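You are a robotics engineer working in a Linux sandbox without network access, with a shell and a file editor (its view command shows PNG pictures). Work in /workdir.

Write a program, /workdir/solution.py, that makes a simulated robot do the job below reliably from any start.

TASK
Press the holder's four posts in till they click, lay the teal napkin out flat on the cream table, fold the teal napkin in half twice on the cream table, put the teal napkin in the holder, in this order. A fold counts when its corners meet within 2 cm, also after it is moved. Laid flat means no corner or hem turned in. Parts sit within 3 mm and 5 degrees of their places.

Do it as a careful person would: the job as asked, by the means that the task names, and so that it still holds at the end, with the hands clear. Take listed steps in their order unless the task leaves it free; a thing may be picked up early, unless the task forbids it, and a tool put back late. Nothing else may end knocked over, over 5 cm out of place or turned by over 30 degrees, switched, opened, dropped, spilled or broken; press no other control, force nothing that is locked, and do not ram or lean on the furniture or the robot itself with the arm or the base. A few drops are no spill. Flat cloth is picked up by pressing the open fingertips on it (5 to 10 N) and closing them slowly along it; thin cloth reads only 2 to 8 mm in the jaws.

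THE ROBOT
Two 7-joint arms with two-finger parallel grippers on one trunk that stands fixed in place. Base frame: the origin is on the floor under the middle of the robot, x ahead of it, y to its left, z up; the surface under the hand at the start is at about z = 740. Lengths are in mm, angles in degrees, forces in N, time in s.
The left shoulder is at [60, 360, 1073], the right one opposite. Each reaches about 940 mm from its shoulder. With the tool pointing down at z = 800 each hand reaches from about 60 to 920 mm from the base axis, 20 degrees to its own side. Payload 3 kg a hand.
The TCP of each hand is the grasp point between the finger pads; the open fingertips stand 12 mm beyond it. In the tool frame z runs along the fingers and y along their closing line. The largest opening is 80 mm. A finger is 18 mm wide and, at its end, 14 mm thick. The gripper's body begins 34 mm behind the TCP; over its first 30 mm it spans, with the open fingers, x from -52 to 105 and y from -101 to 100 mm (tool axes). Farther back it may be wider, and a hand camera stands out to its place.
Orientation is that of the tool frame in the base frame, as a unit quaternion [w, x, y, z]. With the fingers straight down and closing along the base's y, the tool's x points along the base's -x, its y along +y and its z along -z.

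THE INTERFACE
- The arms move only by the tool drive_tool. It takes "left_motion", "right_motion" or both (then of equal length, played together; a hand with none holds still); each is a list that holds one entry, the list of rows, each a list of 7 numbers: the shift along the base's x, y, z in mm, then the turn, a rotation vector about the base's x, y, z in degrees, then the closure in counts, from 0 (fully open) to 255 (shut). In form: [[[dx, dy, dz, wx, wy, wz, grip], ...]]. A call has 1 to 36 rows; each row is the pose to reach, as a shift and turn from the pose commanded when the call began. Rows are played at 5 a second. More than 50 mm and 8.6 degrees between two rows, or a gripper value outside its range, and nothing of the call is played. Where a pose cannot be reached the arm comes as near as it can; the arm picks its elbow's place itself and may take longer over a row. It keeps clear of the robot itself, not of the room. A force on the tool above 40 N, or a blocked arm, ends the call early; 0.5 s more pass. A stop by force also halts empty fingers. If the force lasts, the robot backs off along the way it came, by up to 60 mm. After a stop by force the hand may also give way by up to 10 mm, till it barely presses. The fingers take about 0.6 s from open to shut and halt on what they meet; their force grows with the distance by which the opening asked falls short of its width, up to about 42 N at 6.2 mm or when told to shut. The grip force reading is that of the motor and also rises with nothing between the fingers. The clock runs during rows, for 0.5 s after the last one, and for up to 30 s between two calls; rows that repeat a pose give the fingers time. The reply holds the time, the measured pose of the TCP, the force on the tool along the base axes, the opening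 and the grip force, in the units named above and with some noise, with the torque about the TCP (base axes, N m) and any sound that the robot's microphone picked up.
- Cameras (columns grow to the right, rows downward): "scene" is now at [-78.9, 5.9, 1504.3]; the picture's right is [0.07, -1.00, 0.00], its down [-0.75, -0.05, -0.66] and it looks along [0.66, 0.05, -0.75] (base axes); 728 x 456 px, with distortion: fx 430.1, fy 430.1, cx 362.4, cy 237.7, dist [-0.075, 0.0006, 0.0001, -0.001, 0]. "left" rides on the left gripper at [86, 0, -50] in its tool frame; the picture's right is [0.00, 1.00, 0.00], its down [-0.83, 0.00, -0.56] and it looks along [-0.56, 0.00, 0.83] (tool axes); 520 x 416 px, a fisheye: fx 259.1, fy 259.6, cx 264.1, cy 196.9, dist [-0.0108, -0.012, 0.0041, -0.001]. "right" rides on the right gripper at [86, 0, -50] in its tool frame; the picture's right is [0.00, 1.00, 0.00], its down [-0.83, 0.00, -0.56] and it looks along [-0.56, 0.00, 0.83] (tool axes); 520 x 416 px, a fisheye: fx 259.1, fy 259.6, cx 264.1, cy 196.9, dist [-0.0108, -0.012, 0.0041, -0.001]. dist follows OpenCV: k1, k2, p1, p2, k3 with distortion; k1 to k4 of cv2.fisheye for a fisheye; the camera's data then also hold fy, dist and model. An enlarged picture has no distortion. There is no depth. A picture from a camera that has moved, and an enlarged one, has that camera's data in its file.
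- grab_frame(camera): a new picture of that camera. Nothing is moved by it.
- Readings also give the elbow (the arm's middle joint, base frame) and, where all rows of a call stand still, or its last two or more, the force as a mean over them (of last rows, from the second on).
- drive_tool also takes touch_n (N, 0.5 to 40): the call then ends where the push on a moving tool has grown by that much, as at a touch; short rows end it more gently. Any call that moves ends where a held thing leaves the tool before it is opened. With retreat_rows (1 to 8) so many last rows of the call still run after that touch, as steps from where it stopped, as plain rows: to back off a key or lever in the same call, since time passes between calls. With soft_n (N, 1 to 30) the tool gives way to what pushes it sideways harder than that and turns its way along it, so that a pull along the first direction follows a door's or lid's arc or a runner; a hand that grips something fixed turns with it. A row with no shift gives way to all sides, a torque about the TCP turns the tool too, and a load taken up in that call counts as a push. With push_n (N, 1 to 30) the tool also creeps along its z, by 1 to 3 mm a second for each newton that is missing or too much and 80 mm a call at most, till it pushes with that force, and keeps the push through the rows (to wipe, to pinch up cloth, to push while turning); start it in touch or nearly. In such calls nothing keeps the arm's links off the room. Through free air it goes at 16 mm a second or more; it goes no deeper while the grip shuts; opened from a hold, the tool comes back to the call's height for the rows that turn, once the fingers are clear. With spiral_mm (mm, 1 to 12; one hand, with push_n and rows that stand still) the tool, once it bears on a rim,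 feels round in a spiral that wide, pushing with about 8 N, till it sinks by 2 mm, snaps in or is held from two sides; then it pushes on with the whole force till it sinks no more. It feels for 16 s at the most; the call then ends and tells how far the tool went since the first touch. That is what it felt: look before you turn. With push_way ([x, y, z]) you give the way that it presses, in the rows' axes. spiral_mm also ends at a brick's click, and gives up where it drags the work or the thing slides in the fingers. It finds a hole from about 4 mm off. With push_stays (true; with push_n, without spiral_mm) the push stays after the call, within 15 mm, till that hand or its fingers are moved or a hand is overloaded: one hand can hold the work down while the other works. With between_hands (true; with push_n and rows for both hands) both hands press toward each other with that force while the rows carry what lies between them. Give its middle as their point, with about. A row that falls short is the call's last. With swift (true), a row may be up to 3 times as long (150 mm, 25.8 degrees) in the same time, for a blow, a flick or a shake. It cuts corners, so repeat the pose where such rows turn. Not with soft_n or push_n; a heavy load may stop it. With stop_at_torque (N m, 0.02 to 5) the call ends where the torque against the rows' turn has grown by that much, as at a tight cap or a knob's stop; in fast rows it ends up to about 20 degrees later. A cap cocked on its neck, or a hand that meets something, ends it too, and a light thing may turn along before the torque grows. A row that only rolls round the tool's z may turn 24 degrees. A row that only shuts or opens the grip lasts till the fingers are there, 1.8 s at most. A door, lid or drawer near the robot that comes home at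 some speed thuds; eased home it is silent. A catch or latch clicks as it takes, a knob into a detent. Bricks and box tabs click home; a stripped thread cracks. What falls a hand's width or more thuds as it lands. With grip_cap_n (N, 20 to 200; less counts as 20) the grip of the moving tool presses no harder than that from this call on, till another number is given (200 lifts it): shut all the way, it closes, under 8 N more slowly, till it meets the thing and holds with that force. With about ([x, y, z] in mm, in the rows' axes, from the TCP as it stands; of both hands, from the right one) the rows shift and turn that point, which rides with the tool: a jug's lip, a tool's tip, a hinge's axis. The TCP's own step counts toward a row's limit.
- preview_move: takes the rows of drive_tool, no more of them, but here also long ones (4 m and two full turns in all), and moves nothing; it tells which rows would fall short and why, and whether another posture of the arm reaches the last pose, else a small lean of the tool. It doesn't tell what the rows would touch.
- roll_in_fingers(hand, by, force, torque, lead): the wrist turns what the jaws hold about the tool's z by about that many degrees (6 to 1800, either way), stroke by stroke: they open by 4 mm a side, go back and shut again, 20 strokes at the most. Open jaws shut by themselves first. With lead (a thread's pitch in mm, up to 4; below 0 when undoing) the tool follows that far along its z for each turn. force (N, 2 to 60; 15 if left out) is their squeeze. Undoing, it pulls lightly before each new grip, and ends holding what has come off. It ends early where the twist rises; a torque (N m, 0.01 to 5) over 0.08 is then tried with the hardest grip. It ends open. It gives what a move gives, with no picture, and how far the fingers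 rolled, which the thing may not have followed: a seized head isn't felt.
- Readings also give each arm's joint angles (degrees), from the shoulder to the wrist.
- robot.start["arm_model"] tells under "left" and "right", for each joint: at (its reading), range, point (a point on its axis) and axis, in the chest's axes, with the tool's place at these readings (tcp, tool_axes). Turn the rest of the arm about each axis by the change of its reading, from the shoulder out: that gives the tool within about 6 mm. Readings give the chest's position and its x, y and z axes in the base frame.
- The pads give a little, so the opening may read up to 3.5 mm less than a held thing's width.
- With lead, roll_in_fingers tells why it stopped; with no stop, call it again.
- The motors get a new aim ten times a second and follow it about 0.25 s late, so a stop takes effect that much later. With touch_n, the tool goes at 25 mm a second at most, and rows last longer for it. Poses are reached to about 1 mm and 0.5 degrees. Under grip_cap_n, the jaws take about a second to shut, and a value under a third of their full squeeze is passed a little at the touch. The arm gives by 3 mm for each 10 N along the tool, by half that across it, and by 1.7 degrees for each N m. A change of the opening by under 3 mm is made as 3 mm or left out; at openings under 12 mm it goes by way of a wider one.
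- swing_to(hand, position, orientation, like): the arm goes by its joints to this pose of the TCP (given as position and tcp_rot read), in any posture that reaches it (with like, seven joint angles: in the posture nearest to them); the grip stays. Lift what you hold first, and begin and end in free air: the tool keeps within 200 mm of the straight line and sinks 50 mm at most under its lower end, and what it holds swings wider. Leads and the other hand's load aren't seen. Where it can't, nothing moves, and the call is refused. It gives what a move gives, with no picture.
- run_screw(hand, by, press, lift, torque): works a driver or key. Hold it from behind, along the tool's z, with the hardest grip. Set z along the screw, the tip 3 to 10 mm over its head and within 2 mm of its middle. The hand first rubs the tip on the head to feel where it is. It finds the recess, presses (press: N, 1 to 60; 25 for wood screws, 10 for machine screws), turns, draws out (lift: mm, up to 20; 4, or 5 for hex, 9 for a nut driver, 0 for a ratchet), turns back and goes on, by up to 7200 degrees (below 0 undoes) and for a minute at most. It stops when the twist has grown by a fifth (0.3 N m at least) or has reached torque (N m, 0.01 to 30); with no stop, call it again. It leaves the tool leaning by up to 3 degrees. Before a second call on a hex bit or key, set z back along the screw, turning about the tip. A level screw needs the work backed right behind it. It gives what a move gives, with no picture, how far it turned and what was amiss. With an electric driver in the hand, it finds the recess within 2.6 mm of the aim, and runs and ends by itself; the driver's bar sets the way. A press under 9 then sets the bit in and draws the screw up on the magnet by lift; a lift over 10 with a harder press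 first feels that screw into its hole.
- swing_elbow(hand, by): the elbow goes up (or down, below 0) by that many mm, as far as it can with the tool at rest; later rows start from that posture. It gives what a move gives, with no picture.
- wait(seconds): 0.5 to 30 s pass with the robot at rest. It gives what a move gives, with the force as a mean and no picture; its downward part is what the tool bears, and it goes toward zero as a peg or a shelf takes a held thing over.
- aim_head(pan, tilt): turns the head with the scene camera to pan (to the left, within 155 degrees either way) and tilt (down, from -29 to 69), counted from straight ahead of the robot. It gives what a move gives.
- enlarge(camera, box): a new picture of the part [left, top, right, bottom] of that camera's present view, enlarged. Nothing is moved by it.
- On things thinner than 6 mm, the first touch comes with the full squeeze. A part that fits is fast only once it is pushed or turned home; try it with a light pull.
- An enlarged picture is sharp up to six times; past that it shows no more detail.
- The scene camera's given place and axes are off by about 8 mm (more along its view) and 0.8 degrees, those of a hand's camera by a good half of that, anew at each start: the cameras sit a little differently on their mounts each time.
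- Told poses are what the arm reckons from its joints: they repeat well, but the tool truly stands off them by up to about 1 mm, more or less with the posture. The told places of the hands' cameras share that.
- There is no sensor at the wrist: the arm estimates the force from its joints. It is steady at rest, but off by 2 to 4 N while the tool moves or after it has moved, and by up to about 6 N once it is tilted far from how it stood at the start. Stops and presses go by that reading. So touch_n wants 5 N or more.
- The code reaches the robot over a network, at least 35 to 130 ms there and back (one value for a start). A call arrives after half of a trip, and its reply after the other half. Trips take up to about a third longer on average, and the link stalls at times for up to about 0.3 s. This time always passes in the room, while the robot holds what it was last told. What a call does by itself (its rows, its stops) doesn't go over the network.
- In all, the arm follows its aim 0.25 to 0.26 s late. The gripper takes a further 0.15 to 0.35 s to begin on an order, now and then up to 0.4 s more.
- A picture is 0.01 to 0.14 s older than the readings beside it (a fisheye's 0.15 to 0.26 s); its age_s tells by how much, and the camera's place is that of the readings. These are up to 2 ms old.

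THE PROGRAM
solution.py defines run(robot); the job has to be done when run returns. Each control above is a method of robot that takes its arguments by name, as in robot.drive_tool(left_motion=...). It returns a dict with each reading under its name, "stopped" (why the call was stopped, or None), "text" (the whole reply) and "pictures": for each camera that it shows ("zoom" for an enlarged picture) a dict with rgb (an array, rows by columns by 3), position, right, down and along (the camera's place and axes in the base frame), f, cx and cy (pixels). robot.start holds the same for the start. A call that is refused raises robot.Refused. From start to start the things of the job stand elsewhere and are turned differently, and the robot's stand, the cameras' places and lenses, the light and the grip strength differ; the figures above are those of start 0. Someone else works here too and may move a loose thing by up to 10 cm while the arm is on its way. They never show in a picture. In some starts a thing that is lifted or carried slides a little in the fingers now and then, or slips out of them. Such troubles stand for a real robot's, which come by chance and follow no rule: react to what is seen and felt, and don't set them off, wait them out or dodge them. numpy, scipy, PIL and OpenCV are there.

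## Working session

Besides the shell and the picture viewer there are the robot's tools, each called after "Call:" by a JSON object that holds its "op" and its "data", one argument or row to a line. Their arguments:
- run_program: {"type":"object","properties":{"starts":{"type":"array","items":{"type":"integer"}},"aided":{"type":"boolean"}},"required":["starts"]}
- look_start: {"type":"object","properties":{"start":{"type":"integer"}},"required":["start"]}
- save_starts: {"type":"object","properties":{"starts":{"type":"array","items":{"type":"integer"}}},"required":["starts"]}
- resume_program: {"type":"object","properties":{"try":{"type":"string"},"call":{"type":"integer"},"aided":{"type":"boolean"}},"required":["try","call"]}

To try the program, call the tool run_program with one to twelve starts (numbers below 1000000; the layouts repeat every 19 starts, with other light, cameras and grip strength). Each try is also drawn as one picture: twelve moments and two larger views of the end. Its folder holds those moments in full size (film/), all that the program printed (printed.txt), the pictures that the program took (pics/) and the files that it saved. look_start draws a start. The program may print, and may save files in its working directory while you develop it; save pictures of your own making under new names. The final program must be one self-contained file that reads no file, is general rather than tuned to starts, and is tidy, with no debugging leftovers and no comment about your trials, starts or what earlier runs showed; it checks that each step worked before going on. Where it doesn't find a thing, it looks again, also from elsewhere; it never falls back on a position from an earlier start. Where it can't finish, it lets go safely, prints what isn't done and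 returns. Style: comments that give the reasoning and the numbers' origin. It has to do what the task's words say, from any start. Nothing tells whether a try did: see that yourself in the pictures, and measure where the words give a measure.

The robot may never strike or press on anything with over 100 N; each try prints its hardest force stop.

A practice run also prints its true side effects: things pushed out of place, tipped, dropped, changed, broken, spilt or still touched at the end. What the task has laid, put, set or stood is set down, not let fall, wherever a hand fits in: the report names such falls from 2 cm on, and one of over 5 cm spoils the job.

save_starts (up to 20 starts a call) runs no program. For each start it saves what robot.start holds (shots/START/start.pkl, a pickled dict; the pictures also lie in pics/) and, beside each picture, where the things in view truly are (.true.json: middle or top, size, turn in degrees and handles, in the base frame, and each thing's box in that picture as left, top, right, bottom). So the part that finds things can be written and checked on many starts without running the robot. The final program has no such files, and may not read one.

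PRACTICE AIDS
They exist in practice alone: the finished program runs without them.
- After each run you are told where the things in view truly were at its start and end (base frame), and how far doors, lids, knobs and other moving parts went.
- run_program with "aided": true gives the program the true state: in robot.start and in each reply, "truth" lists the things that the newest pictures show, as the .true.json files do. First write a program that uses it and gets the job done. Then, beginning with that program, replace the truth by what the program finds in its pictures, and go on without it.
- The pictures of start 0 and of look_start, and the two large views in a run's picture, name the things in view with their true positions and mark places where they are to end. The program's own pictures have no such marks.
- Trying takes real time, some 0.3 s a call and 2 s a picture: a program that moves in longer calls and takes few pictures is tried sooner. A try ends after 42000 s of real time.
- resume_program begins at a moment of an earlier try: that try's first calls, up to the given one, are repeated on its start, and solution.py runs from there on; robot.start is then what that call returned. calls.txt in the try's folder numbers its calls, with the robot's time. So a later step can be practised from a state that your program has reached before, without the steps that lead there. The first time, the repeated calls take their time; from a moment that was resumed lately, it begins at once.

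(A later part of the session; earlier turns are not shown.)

View /workdir/v/a.png

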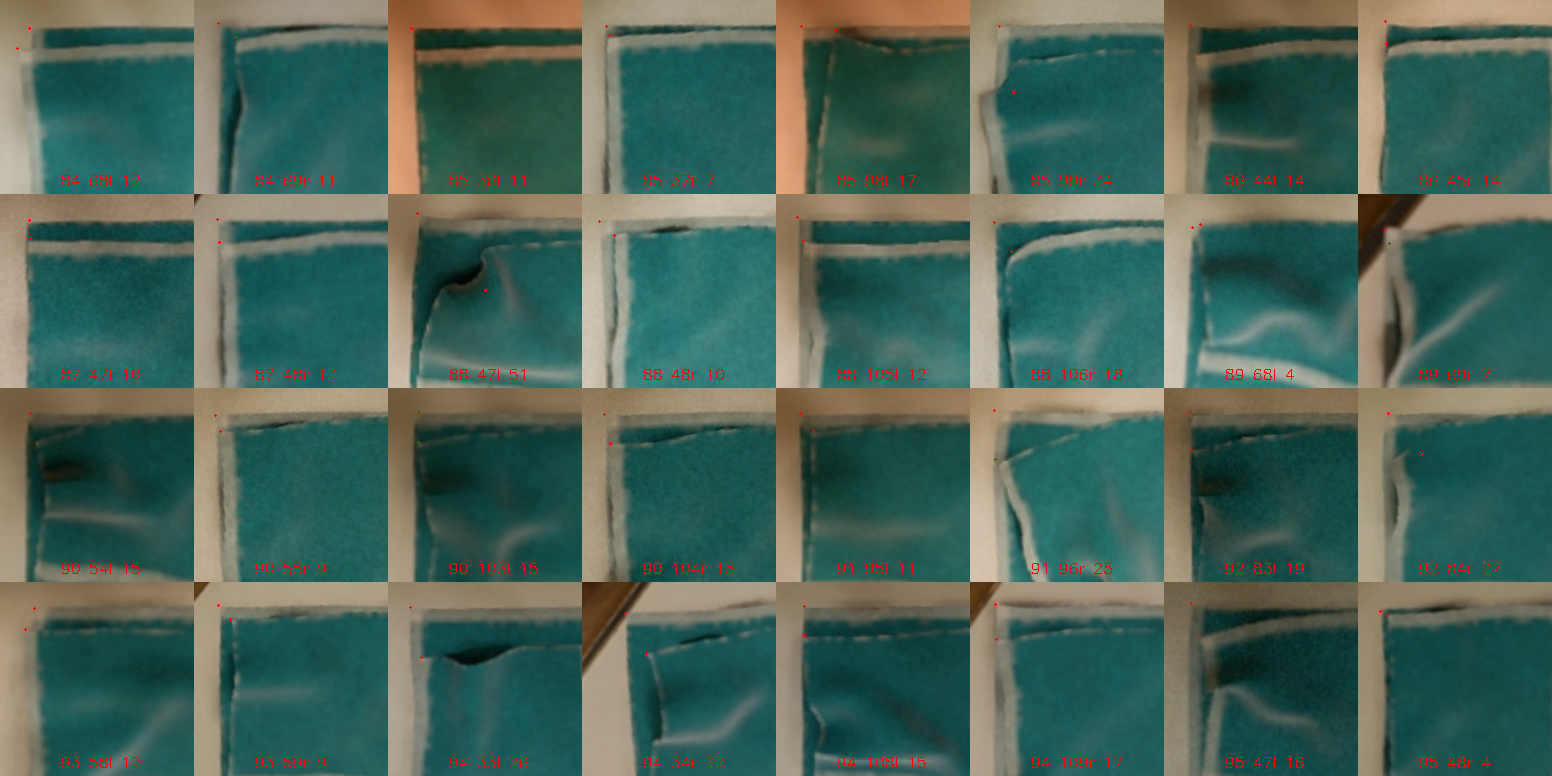

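```bash
cd /workdir; wc -l src/*.py; cat src/g_napkin.py
```

```text
   382 src/a_core.py
   300 src/b_vision.py
    63 src/base0.py
    29 src/build.py
   327 src/c_room.py
   468 src/d_posts.py
    34 src/dev.py
   175 src/e_shape.py
   413 src/f_cloth.py
   525 src/g_napkin.py
    38 src/h_main.py
    13 src/layouts.py
    28 src/sheet.py
    26 src/x1.py
    31 src/x2.py
     8 src/x3.py
    24 src/x4.py
   202 src/x5.py
     0 src/z0.py
    15 src/z1.py
    24 src/z10.py
    17 src/z11.py
     8 src/z12.py
     5 src/z13.py
     3 src/z14.py
    36 src/z15.py
    29 src/z16.py
    10 src/z17.py
     3 src/z18.py
     4 src/z19.py
    93 src/z2.py
    27 src/z20.py
    55 src/z21.py
   110 src/z22.py
    61 src/z23.py
    66 src/z24.py
    73 src/z25.py
    66 src/z26.py
    65 src/z27.py
    18 src/z28.py
    59 src/z29.py
    74 src/z3.py
    76 src/z30.py
    33 src/z31.py
    45 src/z32.py
    72 src/z33.py
    75 src/z34.py
    99 src/z35.py
   111 src/z36.py
    28 src/z37.py
    40 src/z38.py
   122 src/z39.py
    47 src/z4.py
     7 src/z40.py
    15 src/z41.py
    16 src/z42.py
    17 src/z43.py
    12 src/z44.py
    21 src/z45.py
    15 src/z46.py
    67 src/z47.py
   183 src/z48.py
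    63 src/z5.py
    83 src/z50.py
    53 src/z6.py
    45 src/z6h.py
    55 src/z7.py
     3 src/z8.py
    19 src/z9.py
    88 src/z99.py
    14 src/zcom.py
    59 src/zdev.py
  5590 total
# ---- Steps 2 to 4: the napkin ----

STRETCHES = (420.0, 380.0, 340.0)   # corners are held about 320 apart along a hem, 450 across the middle
MARGIN = 9.0            # the first fold leaves so much of the lower half bare, for a hand to take it by
SLANT = -55.0           # the way in which the first fold is laid; both arms still reach round it
TEAL_AREA = (NAPKIN - LINE) ** 2
POINTED = 46.0          # 14 mm behind its tip an open corner is 30 to 39 wide, one that is turned in over 50
WHOLE = 0.71            # a hem turned in leaves its cells under this share; the fingers' ridges take them to 0.75
PASSABLE, ASKEW = 20.0, 50.0
NEAREST_X = 310.0       # the hands fold up no closer to the trunk
LEFTMOST_LANE = 165.0   # farther left the arms come too close as they turn the napkin
LOW_REACH = 810.0       # from the shoulder, with as much lean as keeps the hand's camera off the table
# By what the napkin is held: how far it then trails, how deep it hangs, and (way to go, height) at the end of laying it.
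LANDING = ((55, 32), (22, 9), (0, 8))
LAYS = {"tip": (440.0, 415.0, LANDING), "tips": (345.0, 318.0, LANDING), "hem": (370.0, 336.0, ((70, 50), (0, 30)))}
# A brisk start, as (way gone, height over the hem's touch) row by row. The cloth swings back by some 30 degrees
# in a quarter of its period of 1 s; coming down so, even a creased hem trails and does not tuck under.
FLING = np.array([(0, 10), (145, -10), (243, -118), (320, -200)])
OVERHANG = 70.0         # three times as deep as a tuck; from about 130 on the napkin would slide off the table
# Laying down the strip that hangs doubled, as (way to go, height, lean). Its halves spread like a tent;
# fingers that point back take the front one behind the vertical, so that it trails too.
DOUBLED_LAY = ((235, 200, -40), (235, 170, -40), (135, 110, -40), (67, 53, -40), (43, 33, -29), (20, 15, -18), (0, 10, -6))
# The same in the holder, as (way past its middle, way to its left, height, lean). The corners pass over the posts;
# at first the right hand needs room from the counter.
LOADING = ((-70, 10, 245, -40), (-84, 10, 170, -40), (14, 6, 110, -40), (48, 4, 48, -40), (62, 3, 27, -29), (72, 3, 13, -18),
           (80, 3, 13, -12))


class Napkin:
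    """Lays the napkin flat, folds it twice and puts it in the holder."""

    def __init__(self, room):
        self.room, self.rig, self.hands = room, room.rig, Hands(room)
        self.near, self.far = room.table[0] + np.array([-0.5, 0.5]) * TABLE_SIZE[0]
        self.hem_x = max(self.near + 30, 430.0)     # from a near hem that lies here the left hand can lift it high
        self.laid = None    # where the hands last let go, and the way they were going
        self.tried = []     # (hand, place) of the pinches made so far
        self.chance = np.random.default_rng(0)

    @property
    def spot(self):
        """Where the first fold is made: as far out as the right arm and the far wall allow, so the wrists are well bent."""
        y, (x0, y0, _) = max(78.0, self.room.table[1] + 30), SHOULDER["right"]
        return np.array([min(self.room.table[0] + 35, x0 + math.sqrt(735.0 ** 2 - (y - y0) ** 2)), y])

    def clear_lane(self):
        """Slides the holder to the table's right edge; the work is done between it and the block."""
        room = self.room
        room.slide_holder(np.array([750.0, room.table[1] - TABLE_SIZE[1] / 2 + 142,
                                    90 * round(room.holder[2] / 90)]), 15.0, 8.0)
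        room.refind_block()
        right = placed(rectangle(HOLDER_SIDE, HOLDER_SIDE), room.holder)[:, 1].max()
        left = placed(rectangle(*BLOCK_SIZE), room.block)[:, 1].min()
        room.lane = min(right + 280, max((right + left) / 2, left - 225), LEFTMOST_LANE)
        log("lane", round(self.room.lane), "near", round(self.near), "between", round(right), round(left)); dump_state(room)  # DEV

    def see(self, tag="", level=TABLE_Z + 2, away=HANDS):
        """The napkin's outline from the head, which turns if it has to search; those hands get out of its way."""
        room = self.room
        room.park(away)
        for aim in HEAD_AIMS:
            view, cream = room.look_from(aim), room.cream["scene"]
            rough = Outline(view, cream, room.table, level)
            if rough.found:
                low, high = rough.points.min(0) - 60, rough.points.max(0) + 60
                view = self.rig.enlarge(view, [(x, y, level) for x in (low[0], high[0]) for y in (low[1], high[1])])
                outline = Outline(view, cream, room.table, level)
                if outline.found:
                    keep(room, tag, view); log("SEE", tag, "#%d" % (len(SAVED) - 1), outline.box.round(), round(outline.length), round(outline.width), "fill", round(outline.fill, 3), "cell", outline.cells[[15, 7, 3]].round(2).tolist(), "area", round(outline.area / 1000), "C", sum(t.true for t in outline.tips), told(self.rig), "t", round(self.rig.now["time_s"]))  # DEV
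                    return outline
        raise Trouble("the napkin is not to be seen")

    def sight(self, outline, pinches, poses):
        """Hovers, and returns each hand's view and the shift that it calls for; None if that fails."""
        if not self.hands.hover(pinches, poses):
            log("  hover failed", self.hands.poses())  # DEV
            return None
        views, shifts = {}, {}
        for hand, pinch in pinches.items():
            view, cream = self.room.look(hand), self.room.cream[hand]
            shift, agreement = outline.shift_to(view, cream, pinch.place)
            keep(self.room, "hover", view, hand); log("  shift", hand, shift, round(agreement, 2))  # DEV
            if agreement < 0.3:     # it has been moved; flat cloth in its place scores 0.8 and more, a heap 0.5
                return None
            found = pinch.corner and find_corner(view, cream, pinch.corner[0] + shift, *pinch.corner[1:], 26.0)
            if pinch.corner: log("  end", hand, found and found[0] - pinch.corner[0], found and near_truth(self.rig, found[0], *pinch.corner[1:]))  # DEV
            views[hand], shifts[hand] = view, found[0] - pinch.corner[0] if found else shift
        return views, shifts

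    def lay_way(self, hold, end, ahead, grip):
        """The way that lays the hanging cloth down behind the hands, which stop at `end`.

        Where there is room, they go farther than it is long, which draws it straight.
        """
        (length, hang, last), angle = LAYS[grip], wrap(angle_of(ahead), 180)
        for lead in (140, 110, 80, 55, 30, 10, -15, -30)[0 if hold.gap else 3:]:
            start = end - (length + lead) * ahead
            if start[0] > NEAREST_X and self.hands.passable([hold.poses(start, TOUCH_Z + hang + 35, angle)]):
                break
        first = FLING * [min(1.0, (length + lead - 80) / FLING[-1, 0]), 1] if hold.gap else ((0, 5), (lead + 25, -55))
        marks = [(length + lead - gone, hang + z) for gone, z in ((0, 35), *first)] + list(last)
        return [hold.poses(end - back * ahead, TOUCH_Z + z, angle) for back, z in marks]

    # -- laying it flat --

    def is_pointed(self, place, out, brush=False):
        """Whether a hand sees the corner near that place lie open; if it may, it brushes a blunt one and looks again."""
        room = self.room
        for brushed in (not brush, True):
            stroke = self.hands.stroke(place, out)
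            if stroke is None:
                log("  no stroke", place)  # DEV
                break
            hand, lookout, way = stroke
            room.park([OTHER[hand]])
            room.travel(hand, lookout, rest=1)
            view = room.look(hand)
            found = find_tip(view, room.cream[hand], place, out)
            keep(room, "corner", view, hand); log("  corner", hand, place.astype(int), found and (found[0].astype(int), found[1]), corner_truth(self.rig, view, place))  # DEV
            if found is None:
                break
            way, place = [pose.moved(at(found[0] - place, 0)) for pose in way], found[0]
            if found[1] < POINTED:
                return True
            if brushed or not all(room.clear(hand, pose, 0.0) for pose in way):
                break
            room.travel(hand, way[0].at_height(TRAVEL_Z))
            self.hands.brush(hand, way)
        return False

    def trailed(self, place):
        """How far behind the hands a place lay when they last let go."""
        return 0.0 if self.laid is None else (self.laid[0] - place) @ self.laid[1]

    def slide(self, outline, *legs):
        """Slides the lying napkin through each leg's stops (x, y, angle of the hands); returns its outline then, or None."""
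        hands, ways = self.hands, [self.hands.glide_way(leg) for leg in legs]
        self.room.park()
        if not (all(ways) and hands.passable(sum(ways, [])) and self.rig.can_follow(hands.approach(ways[0][0]) + sum(ways, []))):
            log("  no glide", legs, [bool(w) for w in ways])  # DEV
            return None
        if self.sight(outline, {hand: Pinch(pose.p[:2], pose.yaw, GLIDE_JAWS) for hand, pose in ways[0][0].items()}, ways[0][0]):
            self.laid = None
            for way in ways:
                hands.glide(way)
            return self.see("slid")
        return None

    def scrape(self, outline):
        """Hangs the near hem over the table's edge and draws it back, which opens whatever is tucked under there.

        The fingers stand near the hem that leads, for cloth pleats if more than about 130 mm of it is pushed.
        """
        (right, _), (far_right, _), (far_left, _), (left, _) = outline.corners()
        hem, angle = (left.place + right.place) / 2, wrap(angle_of(left.place - right.place) - 90)
        depth, lane = dist(hem, (far_left.place + far_right.place) / 2) - 100, self.room.lane
        log(" scrape")  # DEV
        return self.slide(outline, [(*(hem + 125 * heading(angle)), angle), (self.near - OVERHANG + 125, lane, 0)],
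                          [(self.near - OVERHANG + depth, lane, 0), (self.hem_x + depth, lane, 0)])

    def turn(self, outline, way):
        """Turns the napkin by a quarter, with the fingers on a diagonal, which keeps it square."""
        start, x, y = wrap(outline.box[2], 90) - 45 * way, self.hem_x + NAPKIN / 2, self.room.lane - 10
        log(" turn", way)  # DEV
        return self.slide(outline, [(*outline.box[:2], start), (x, y, 0), (x, y, 45 * way)])

    def square_up(self, outline):
        """Slides the napkin to where both hands can best take its near hem."""
        angle, x = wrap(outline.box[2], 90), self.hem_x + NAPKIN / 2 + 10
        lead = 80 * np.sign(x - outline.box[0])
        log(" square up")  # DEV
        self.slide(outline, [(*(outline.box[:2] + lead * heading(angle)), angle), (x + lead, self.room.lane, 0)])

    def mend(self, outline, doubtful):
        """Opens those of its four corners that are doubtful, with their hems; returns the outline, or None if that fails."""
        def is_sound(k, brush=False):
            tip, out = outline.corners()[k]
            log("  quarter", k, round(outline.quarter_share(tip.place, out), 2))  # DEV
            return outline.quarter_share(tip.place, out) > WHOLE and self.is_pointed(tip.place, out, brush)

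        flawed, scraped = [doubt and not is_sound(k) for k, doubt in enumerate(doubtful)], [False] * 4
        while outline and any(flawed):
            # Hem k ends at corner k: the near one, the right one and so on. Of equal needs, the least turn wins.
            needs = {k: int(flawed[k - 1]) + int(flawed[k]) for k in (0, 3, 1, 2) if not scraped[k]}
            if not any(needs.values()):
                return None
            hem = max(needs, key=needs.get)
            if hem == 0:
                # The brush is for what is turned in on top; it comes second, as it would set the crease of a tuck.
                outline, scraped[0] = self.scrape(outline), True
                for k in (0, 3):
                    flawed[k] = bool(outline) and flawed[k] and not is_sound(k, True)
            else:
                way = -1 if hem == 1 else 1
                outline, flawed, scraped = self.turn(outline, way), list(np.roll(flawed, way)), list(np.roll(scraped, way))
        return outline and self.see("mended")

    def lay_flat(self):
        """Takes the napkin up and lays it down till it lies flat, and returns its outline."""
        grip = None
        for _ in range(40):
            outline = self.see("s0")
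            nearly = grip == "hem" or outline.cells[15] > 0.78 and outline.area > 0.96 * TEAL_AREA
            if outline.area > 0.78 * TEAL_AREA and outline.fill > 0.85:
                # Corners that were held by their tips are left ridged; the next hold, by a hem, sees to those.
                mended = self.mend(outline, [nearly or self.trailed(tip.place) > 190 for tip, _ in outline.corners()])
                outline = mended or self.see("s0b")
                if nearly and mended and outline.cells[15] > WHOLE and outline.area > 0.95 * TEAL_AREA:
                    log('FLAT')  # DEV
                    return outline
            for _, grip, pinches, way in self.moves(outline):
                if self.spread(outline, grip, pinches, way):
                    break
            else:
                raise Trouble("no part of the napkin can be reached")
        raise Trouble("the napkin would not lie flat")

    def tip_worth(self, tip):
        """How likely a tip is one of the napkin's corners; they hang lowest, so they trail when it is laid down."""
        return ((3.0 if tip.true else np.interp(tip.opening, (60, 100, 140), (1.6, 1.0, 0.2)))
< truncated lines 295-326 >
            way = 1 if ((left.place + right.place) / 2 - outline.middle) @ heading(angle) > 0 else -1
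            whole = outline.wholeness(left.place, right.place) if 315 < span < 390 else 0.0
            moves.append((worth + 4 * whole, "tips", pinches, way))
            if whole > 0.5 and all(tip.opening < 122 for tip in (left, right)):
                rakes = {hand: hem_pinch(tip.place, -way * heading(angle), -SIDE[hand] * heading(angle + 90))
                         for hand, tip in zip(HANDS, (left, right))}
                moves.append((worth + 3 + 8 * whole, "hem", rakes, way))

        def rank(move):     # a pinch that has left the cloth where it was is not worth making again and again
            repeats = sum(hand in move[2] and dist(place, move[2][hand].place) < 12 for hand, place in self.tried[-12:])
            return repeats - move[0] - 0.6 * self.chance.random()

        return sorted(moves, key=rank)

    def spread(self, outline, grip, pinches, way):
        """Takes the napkin up by those pinches, draws it taut and lays it down; False if no way is found."""
        hands, lane, high = self.hands, self.room.lane, TOUCH_Z + LAYS[grip][1] + 35
        # A single tip is drawn aslant, so that it and the corner that trails each come to lie on one hand's side.
        ahead, middle = heading(130) if grip == "tip" else way * heading(0), np.array([600.0, lane])

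        def end(hold):
            if way < 0:
                return np.array([self.hem_x + 20 * (grip != "hem"), lane + 160 * (grip == "tip")])
            reach = SHOULDER["right"][0] + math.sqrt(LOW_REACH ** 2 - (lane - hold.gap / 2 - SHOULDER["right"][1]) ** 2)
            return np.array([min(reach, max(815, self.near + 400), self.far - 125), lane])

        def lift(hold):
            return hold.lift_way(middle, high)

        def lay(hold, gap=0.0):
            hold.gap = hold.gap and max(hold.gap, gap)
            return [hold.poses(middle, high)] + self.lay_way(hold, end(hold), ahead, grip)

        poses = hands.plan(pinches, lambda hold: lift(hold) + lay(hold, STRETCHES[-1] if grip == "tips" else 295))
        if poses is None:
            return False
        log(" move", grip, way, {h: p.place.astype(int) for h, p in pinches.items()})  # DEV
        self.tried += [(hand, pinch.place) for hand, pinch in pinches.items()]
        sights = self.sight(outline, pinches, poses)
        if sights is None:
            return True
        poses = shifted(poses, sights[1])
        hands.pinch(poses)
        for hand, pose in poses.items():
            deeper = pose.moved(at(12 * unit(outline.middle - pose.p[:2]), 0))
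            if not hands.holds(hand) and pinches[hand].free and self.room.clear(hand, deeper, 56.0):
                hands.pinch({hand: deeper}, 56.0)
        if all(map(hands.holds, poses)) and hands.carry(lift(Hold(hands.poses())), 200):
            hands.untwist()
            if grip == "tips":
                hands.draw_taut(next((gap for gap in STRETCHES if hands.passable(lay(Hold(hands.poses()), gap))), 320), 8.0)
            else:
                hands.draw_taut(Hold(hands.poses()).gap + 40, 3.0)
            log("  hang", round(Hold(hands.poses()).gap), [self.rig.width(h) for h in poses])  # DEV
            self.laid, down = (end(Hold(hands.poses())), ahead), lay(Hold(hands.poses()))
            if grip == "tip":
                hands.carry(down[1:2], 150, rest=4) and hands.carry(down[2:], 150)
            elif hands.carry(down[1:2], 150) and hands.fling(down[2:6]) and hands.carry(down[6:], 150) and grip == "hem":
                hands.iron_out(ahead)
                return True
        hands.let_go()
        return True

    # -- folding --

    def take(self, poses, patch=None):
        """Pinches, and lets go again unless all hold and the left hand sees that patch of table bared of every layer."""
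        hands = self.hands
        held = hands.pinch(poses)
        probe(hands, "held")  # DEV
        if held and patch is not None:
            hands.shift(40 * UP, speed=100, rest=1)
            view = self.room.look("left")
            left_behind = teal_in(view, self.room.cream["left"], patch).mean()
            keep(self.room, "behind", view, "left"); SAVED[-1]["patch"] = patch; log("  left behind", round(left_behind, 2))  # DEV
            held = left_behind < 0.2
        if not held:
            hands.unpinch(poses)
        return held

    def take_hem(self, outline, route):
        """Takes up the near hem by its corners, if a route then leads on; True if both hands hold."""
        out, reach = outline.side(180)
        along = {hand: SIDE[hand] * left_of(out) for hand in HANDS}
        pinches = {hand: hem_pinch(outline.box[:2] + reach * out - NAPKIN / 2 * along[hand], -out, along[hand]) for hand in HANDS}
        poses = self.hands.plan(pinches, route)
        sights = self.sight(outline, pinches, poses) if poses else self.square_up(outline)
        if not sights: log("  no edge", poses, {h: self.hands.stances(h, p) for h, p in pinches.items()})  # DEV
        return sights and self.take(shifted(poses, sights[1]))

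    def take_middle(self, outline, route):
        """Takes up both layers of the strip along the line that halves it; True if both hands hold."""
        ahead, line = heading(outline.box[2]), heading(outline.box[2] + 90)
        rim = outline.box[:2] + outline.width / 2 * line
        pinches = crease_pinches(rim, ahead)
        poses = self.hands.plan(pinches, route)
        sights = poses and self.sight(outline, pinches, poses)
        if not sights:
            log("  no middle", poses)  # DEV
            return False
        views, shifts = sights

        def edge(hand, guess, inward):
            return find_edge(views[hand], self.room.cream[hand], guess, inward)

        across = edge("left", rim, -line)
        across = (shifts["left"] @ line if across is None else -across) * line
        for hand, depth in (("left", 45), ("right", 140)):
            rear, front = (edge(hand, rim - depth * line - way * NAPKIN / 2 * ahead, way * ahead) for way in (1, -1))
            shifts[hand] = across + (shifts[hand] @ ahead if rear is None or front is None else (rear - front) / 2) * ahead
        C = corners(self.rig); log("  middle", C is not None and ((C[:, :2] - rim - shifts["left"]) @ np.array([ahead, line]).T).round().astype(int).tolist())  # DEV
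        return self.take(shifted(poses, shifts), level_grid(rim + across, -line, ahead, (28, 48), (-8, 8)))

    def arc(self, hold, hem, ahead, foot):
        """The last quarter of a fold, up to 30 mm over the lower half, which lies `ahead` of its hem.

        The fingertips are to land `foot` short of that hem, and keep inside the circle that would draw the cloth taut.
        """
        marks = [[NAPKIN / 2, 4] + (NAPKIN / 2 - foot - slack) * heading(turn)
                 for turn, slack in ((102, 26), (119, 26), (135, 22), (151, 12), (164, 10))] + [(foot + SLOPE, 30)]
        return [hold.poses(hem + s * ahead, TOUCH_Z + z, wrap(angle_of(ahead), 180)) for s, z in marks]

    def fold_over(self, way, hem, ahead, foot):
        """Goes that way and on along the arc; True if the hands still hold at its end.

        The hands' cameras see where the lower half's corners have come to lie, and the arc is set by that.
        """
        hands, hold = self.hands, Hold(self.hands.poses())
        for part, speed in ((slice(0, 3), 140), (slice(3, 4), 100), (slice(4, 5), 70)):
            if not hands.carry(way + self.arc(hold, hem, ahead, foot)[part], speed, rest=2):
                return False
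            way, line, middles = [], left_of(ahead), {}
            for hand in HANDS:
                view, out = self.room.look(hand), SIDE[hand] * line
                found = find_corner(view, self.room.cream[hand], hem + NAPKIN / 2 * out, ahead, -out, 50.0)
                keep(self.room, "arc", view, hand); log("  lying", hand, found and ((found[0] - NAPKIN / 2 * out - hem) @ np.array([ahead, line]).T, near_truth(self.rig, found[0], ahead, -out)))  # DEV
                if found is not None:
                    middles[hand] = found[0] - NAPKIN / 2 * out
            if len(middles) == 2:
                # The ends are a side apart along the line, so what they differ by square to it is the hem's turn.
                ahead = unit(ahead - line * ((middles["left"] - middles["right"]) @ ahead) / NAPKIN)
            hem = np.mean(list(middles.values()), 0) if middles else hem
        return hands.carry(self.arc(hold, hem, ahead, foot)[5:], 70)

    def fold_first(self, outline):
        """Lifts the napkin by its near hem, lays its lower half down aslant, and comes back over that.

        Aslant, because the hands can't stand behind each other as close as the second fold would need.
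        """
        hands, ahead, foot = self.hands, heading(SLANT), HEM_INSET + MARGIN
        foot += np.random.default_rng(int(self.rig.now['time_s'] * 10)).choice([-2, 0, 2]); log(' foot', foot)  # DEV
        hem, hang = self.spot - NAPKIN / 4 * ahead, LAYS["hem"][1]

        def lead(hold):
            return next((s for s in (-140, -120, -100) if hold.poses(hem + s * ahead, TOUCH_Z + hang + 35, SLANT)), -80)

        def run_up(hold):   # more than half is laid down; rolling that back keeps the upper half taut
            marks = [*FLING[:3] + [lead(hold), hang], (NAPKIN / 2 + 38, NAPKIN / 2 - 62)]
            return [hold.poses(hem + s * ahead, TOUCH_Z + z, SLANT) for s, z in marks]

        def lift(hold):
            return hold.lift_way(hem + lead(hold) * ahead, TOUCH_Z + hang + 35, SLANT)

        def route(hold):    # the cameras have to be on the side of the lower hem
            return max(map(abs, hold.yaws.values())) < 45 and lift(hold) + run_up(hold) + self.arc(hold, hem, ahead, foot)

        if self.take_hem(outline, route):
            if hands.carry(lift(Hold(hands.poses())), 180):
                hands.untwist()
                hands.draw_taut(Hold(hands.poses()).gap + 40, 3.0)
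                probe(hands, "hang")  # DEV
                way = run_up(Hold(hands.poses()))
                if hands.fling(way[:3]) and self.fold_over(way[3:], hem, ahead, foot):
                    hands.iron_out(-ahead)
                    corner_views(self)  # DEV
                    return
            hands.let_go()

    def fold_second(self, outline):
        """Lifts the strip by its middle, so that it hangs doubled, and lays it down; True if the hands hold it then.

        An end of two layers could only be taken by a deep loop, which would leave its corners creased.
        """
        hands, end = self.hands, np.array([620.0, self.room.lane - 5])

        def lay(hold):
            return [hold.poses(end - [back, 0], TOUCH_Z + z, 0, lean) for back, z, lean in DOUBLED_LAY]

        def lift(hold):
            return hold.lift_way(end - [130, 0], TOUCH_Z + DOUBLED_LAY[0][1])

        if self.take_middle(outline, lambda hold: lift(hold) + lay(hold) + self.loading_way(hold)):
            hold = Hold(hands.poses())
            if hands.carry(lift(hold) + lay(hold)[:1], 120, rest=4) and hands.carry(lay(hold)[1:], 90):
                probe(hands, "down")  # DEV
                return True
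            hands.let_go()
        return False

    def strip_misfit(self, outline):
        """About how far the corners are from meeting: each half sticks out by half of it."""
        return max(abs(outline.length - 367), 2 * abs(outline.width - 180), 400 * (0.945 - outline.fill))

    def square_misfit(self, outline):
        return max(2 * abs(outline.length - 192), abs(outline.width - 180), 400 * (0.945 - outline.fill))

    # -- into the holder --

    def fetch_holder(self):
        """Slides the holder to the right of the strip; turned so, both hands reach all of it there."""
        room = self.room
        room.slide_holder(np.array([548.0, room.table[1] - TABLE_SIZE[1] / 2 + 197,
                                    30 + 90 * round((room.holder[2] - 15) / 90)]), 9.0, 5.0)

    def loading_way(self, hold):
        place, angle = self.room.holder[:2], wrap(self.room.holder[2], 90)
        return [hold.poses(placed(own, (*place, angle)), HOLDER_Z + TIP + z, angle, lean) for *own, z, lean in LOADING]

    def load(self):
        """Checks the folded napkin as it lies free in the parted jaws, takes it again and lays it between the posts.

        The fingers stay at its crease, since from a fresh pinch of four layers the inner ones would slip.
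        """
        hands = self.hands
        hands.loosen()
        probe(hands, "loose")  # DEV
        folded = self.square_misfit(self.see("fold_second", away=())) < ASKEW
        gaps(self.rig, "fold_second", heading(0)); log(" folded", folded); folded = True  # DEV
        if folded and hands.tighten():
            probe(hands, "tight")  # DEV
            hold = Hold(hands.poses())
            way = [hold.poses(hold.middle - [130, 0], HOLDER_Z + TIP + LOADING[0][1])] + self.loading_way(hold)
            if hands.carry(way[:2], 120, rest=4):
                probe(hands, "hang")  # DEV
                hands.carry(way[2:], 90)
            probe(hands, "down")  # DEV
        hands.let_go()

    def is_loaded(self, outline):
        own = own_places(outline.points, self.room.holder)
        return np.abs(own).max() < 125 and outline.length < 205 and outline.width > 145 and outline.fill > 0.88

    def fold_and_load(self, outline):
        """From the flat napkin on; True if it is seen to lie folded between the posts at the end."""
        for _ in range(3):
            if outline.area > 0.92 * TEAL_AREA:     # it stays flat if it has not been got hold of
                self.fold_first(outline)
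                outline = self.see("fold_first")
                gaps(self.rig, "fold_first", heading(outline.box[2])); log(" misfit", round(self.strip_misfit(outline)))  # DEV
        for _ in range(3):
            if self.strip_misfit(outline) > 30:
                return False
            self.fetch_holder()
            if self.fold_second(self.see("fetched")):
                self.load()
                outline = self.see("loaded", HOLDER_Z + 4)
                gaps(self.rig, "loaded", heading(30)); top_view(self, outline, "loaded")  # DEV
                C = corners(self.rig)  # DEV
                if C is not None and max(dist(a, b) for a in C for b in C) > 20: return False  # DEV
                return self.is_loaded(outline)
            outline = self.see("unpinched")
        return False

    def run(self):
        """Where a step has failed its check, it all begins again with laying the napkin flat."""
        for _ in range(6):
            self.clear_lane()
            if self.fold_and_load(self.lay_flat()):
                return
            outline = self.see()
            if self.room.level_at(outline.middle) > TABLE_Z:
                self.hands.heap_aside(outline, [])
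        raise Trouble("the napkin is not folded and in the holder")
```

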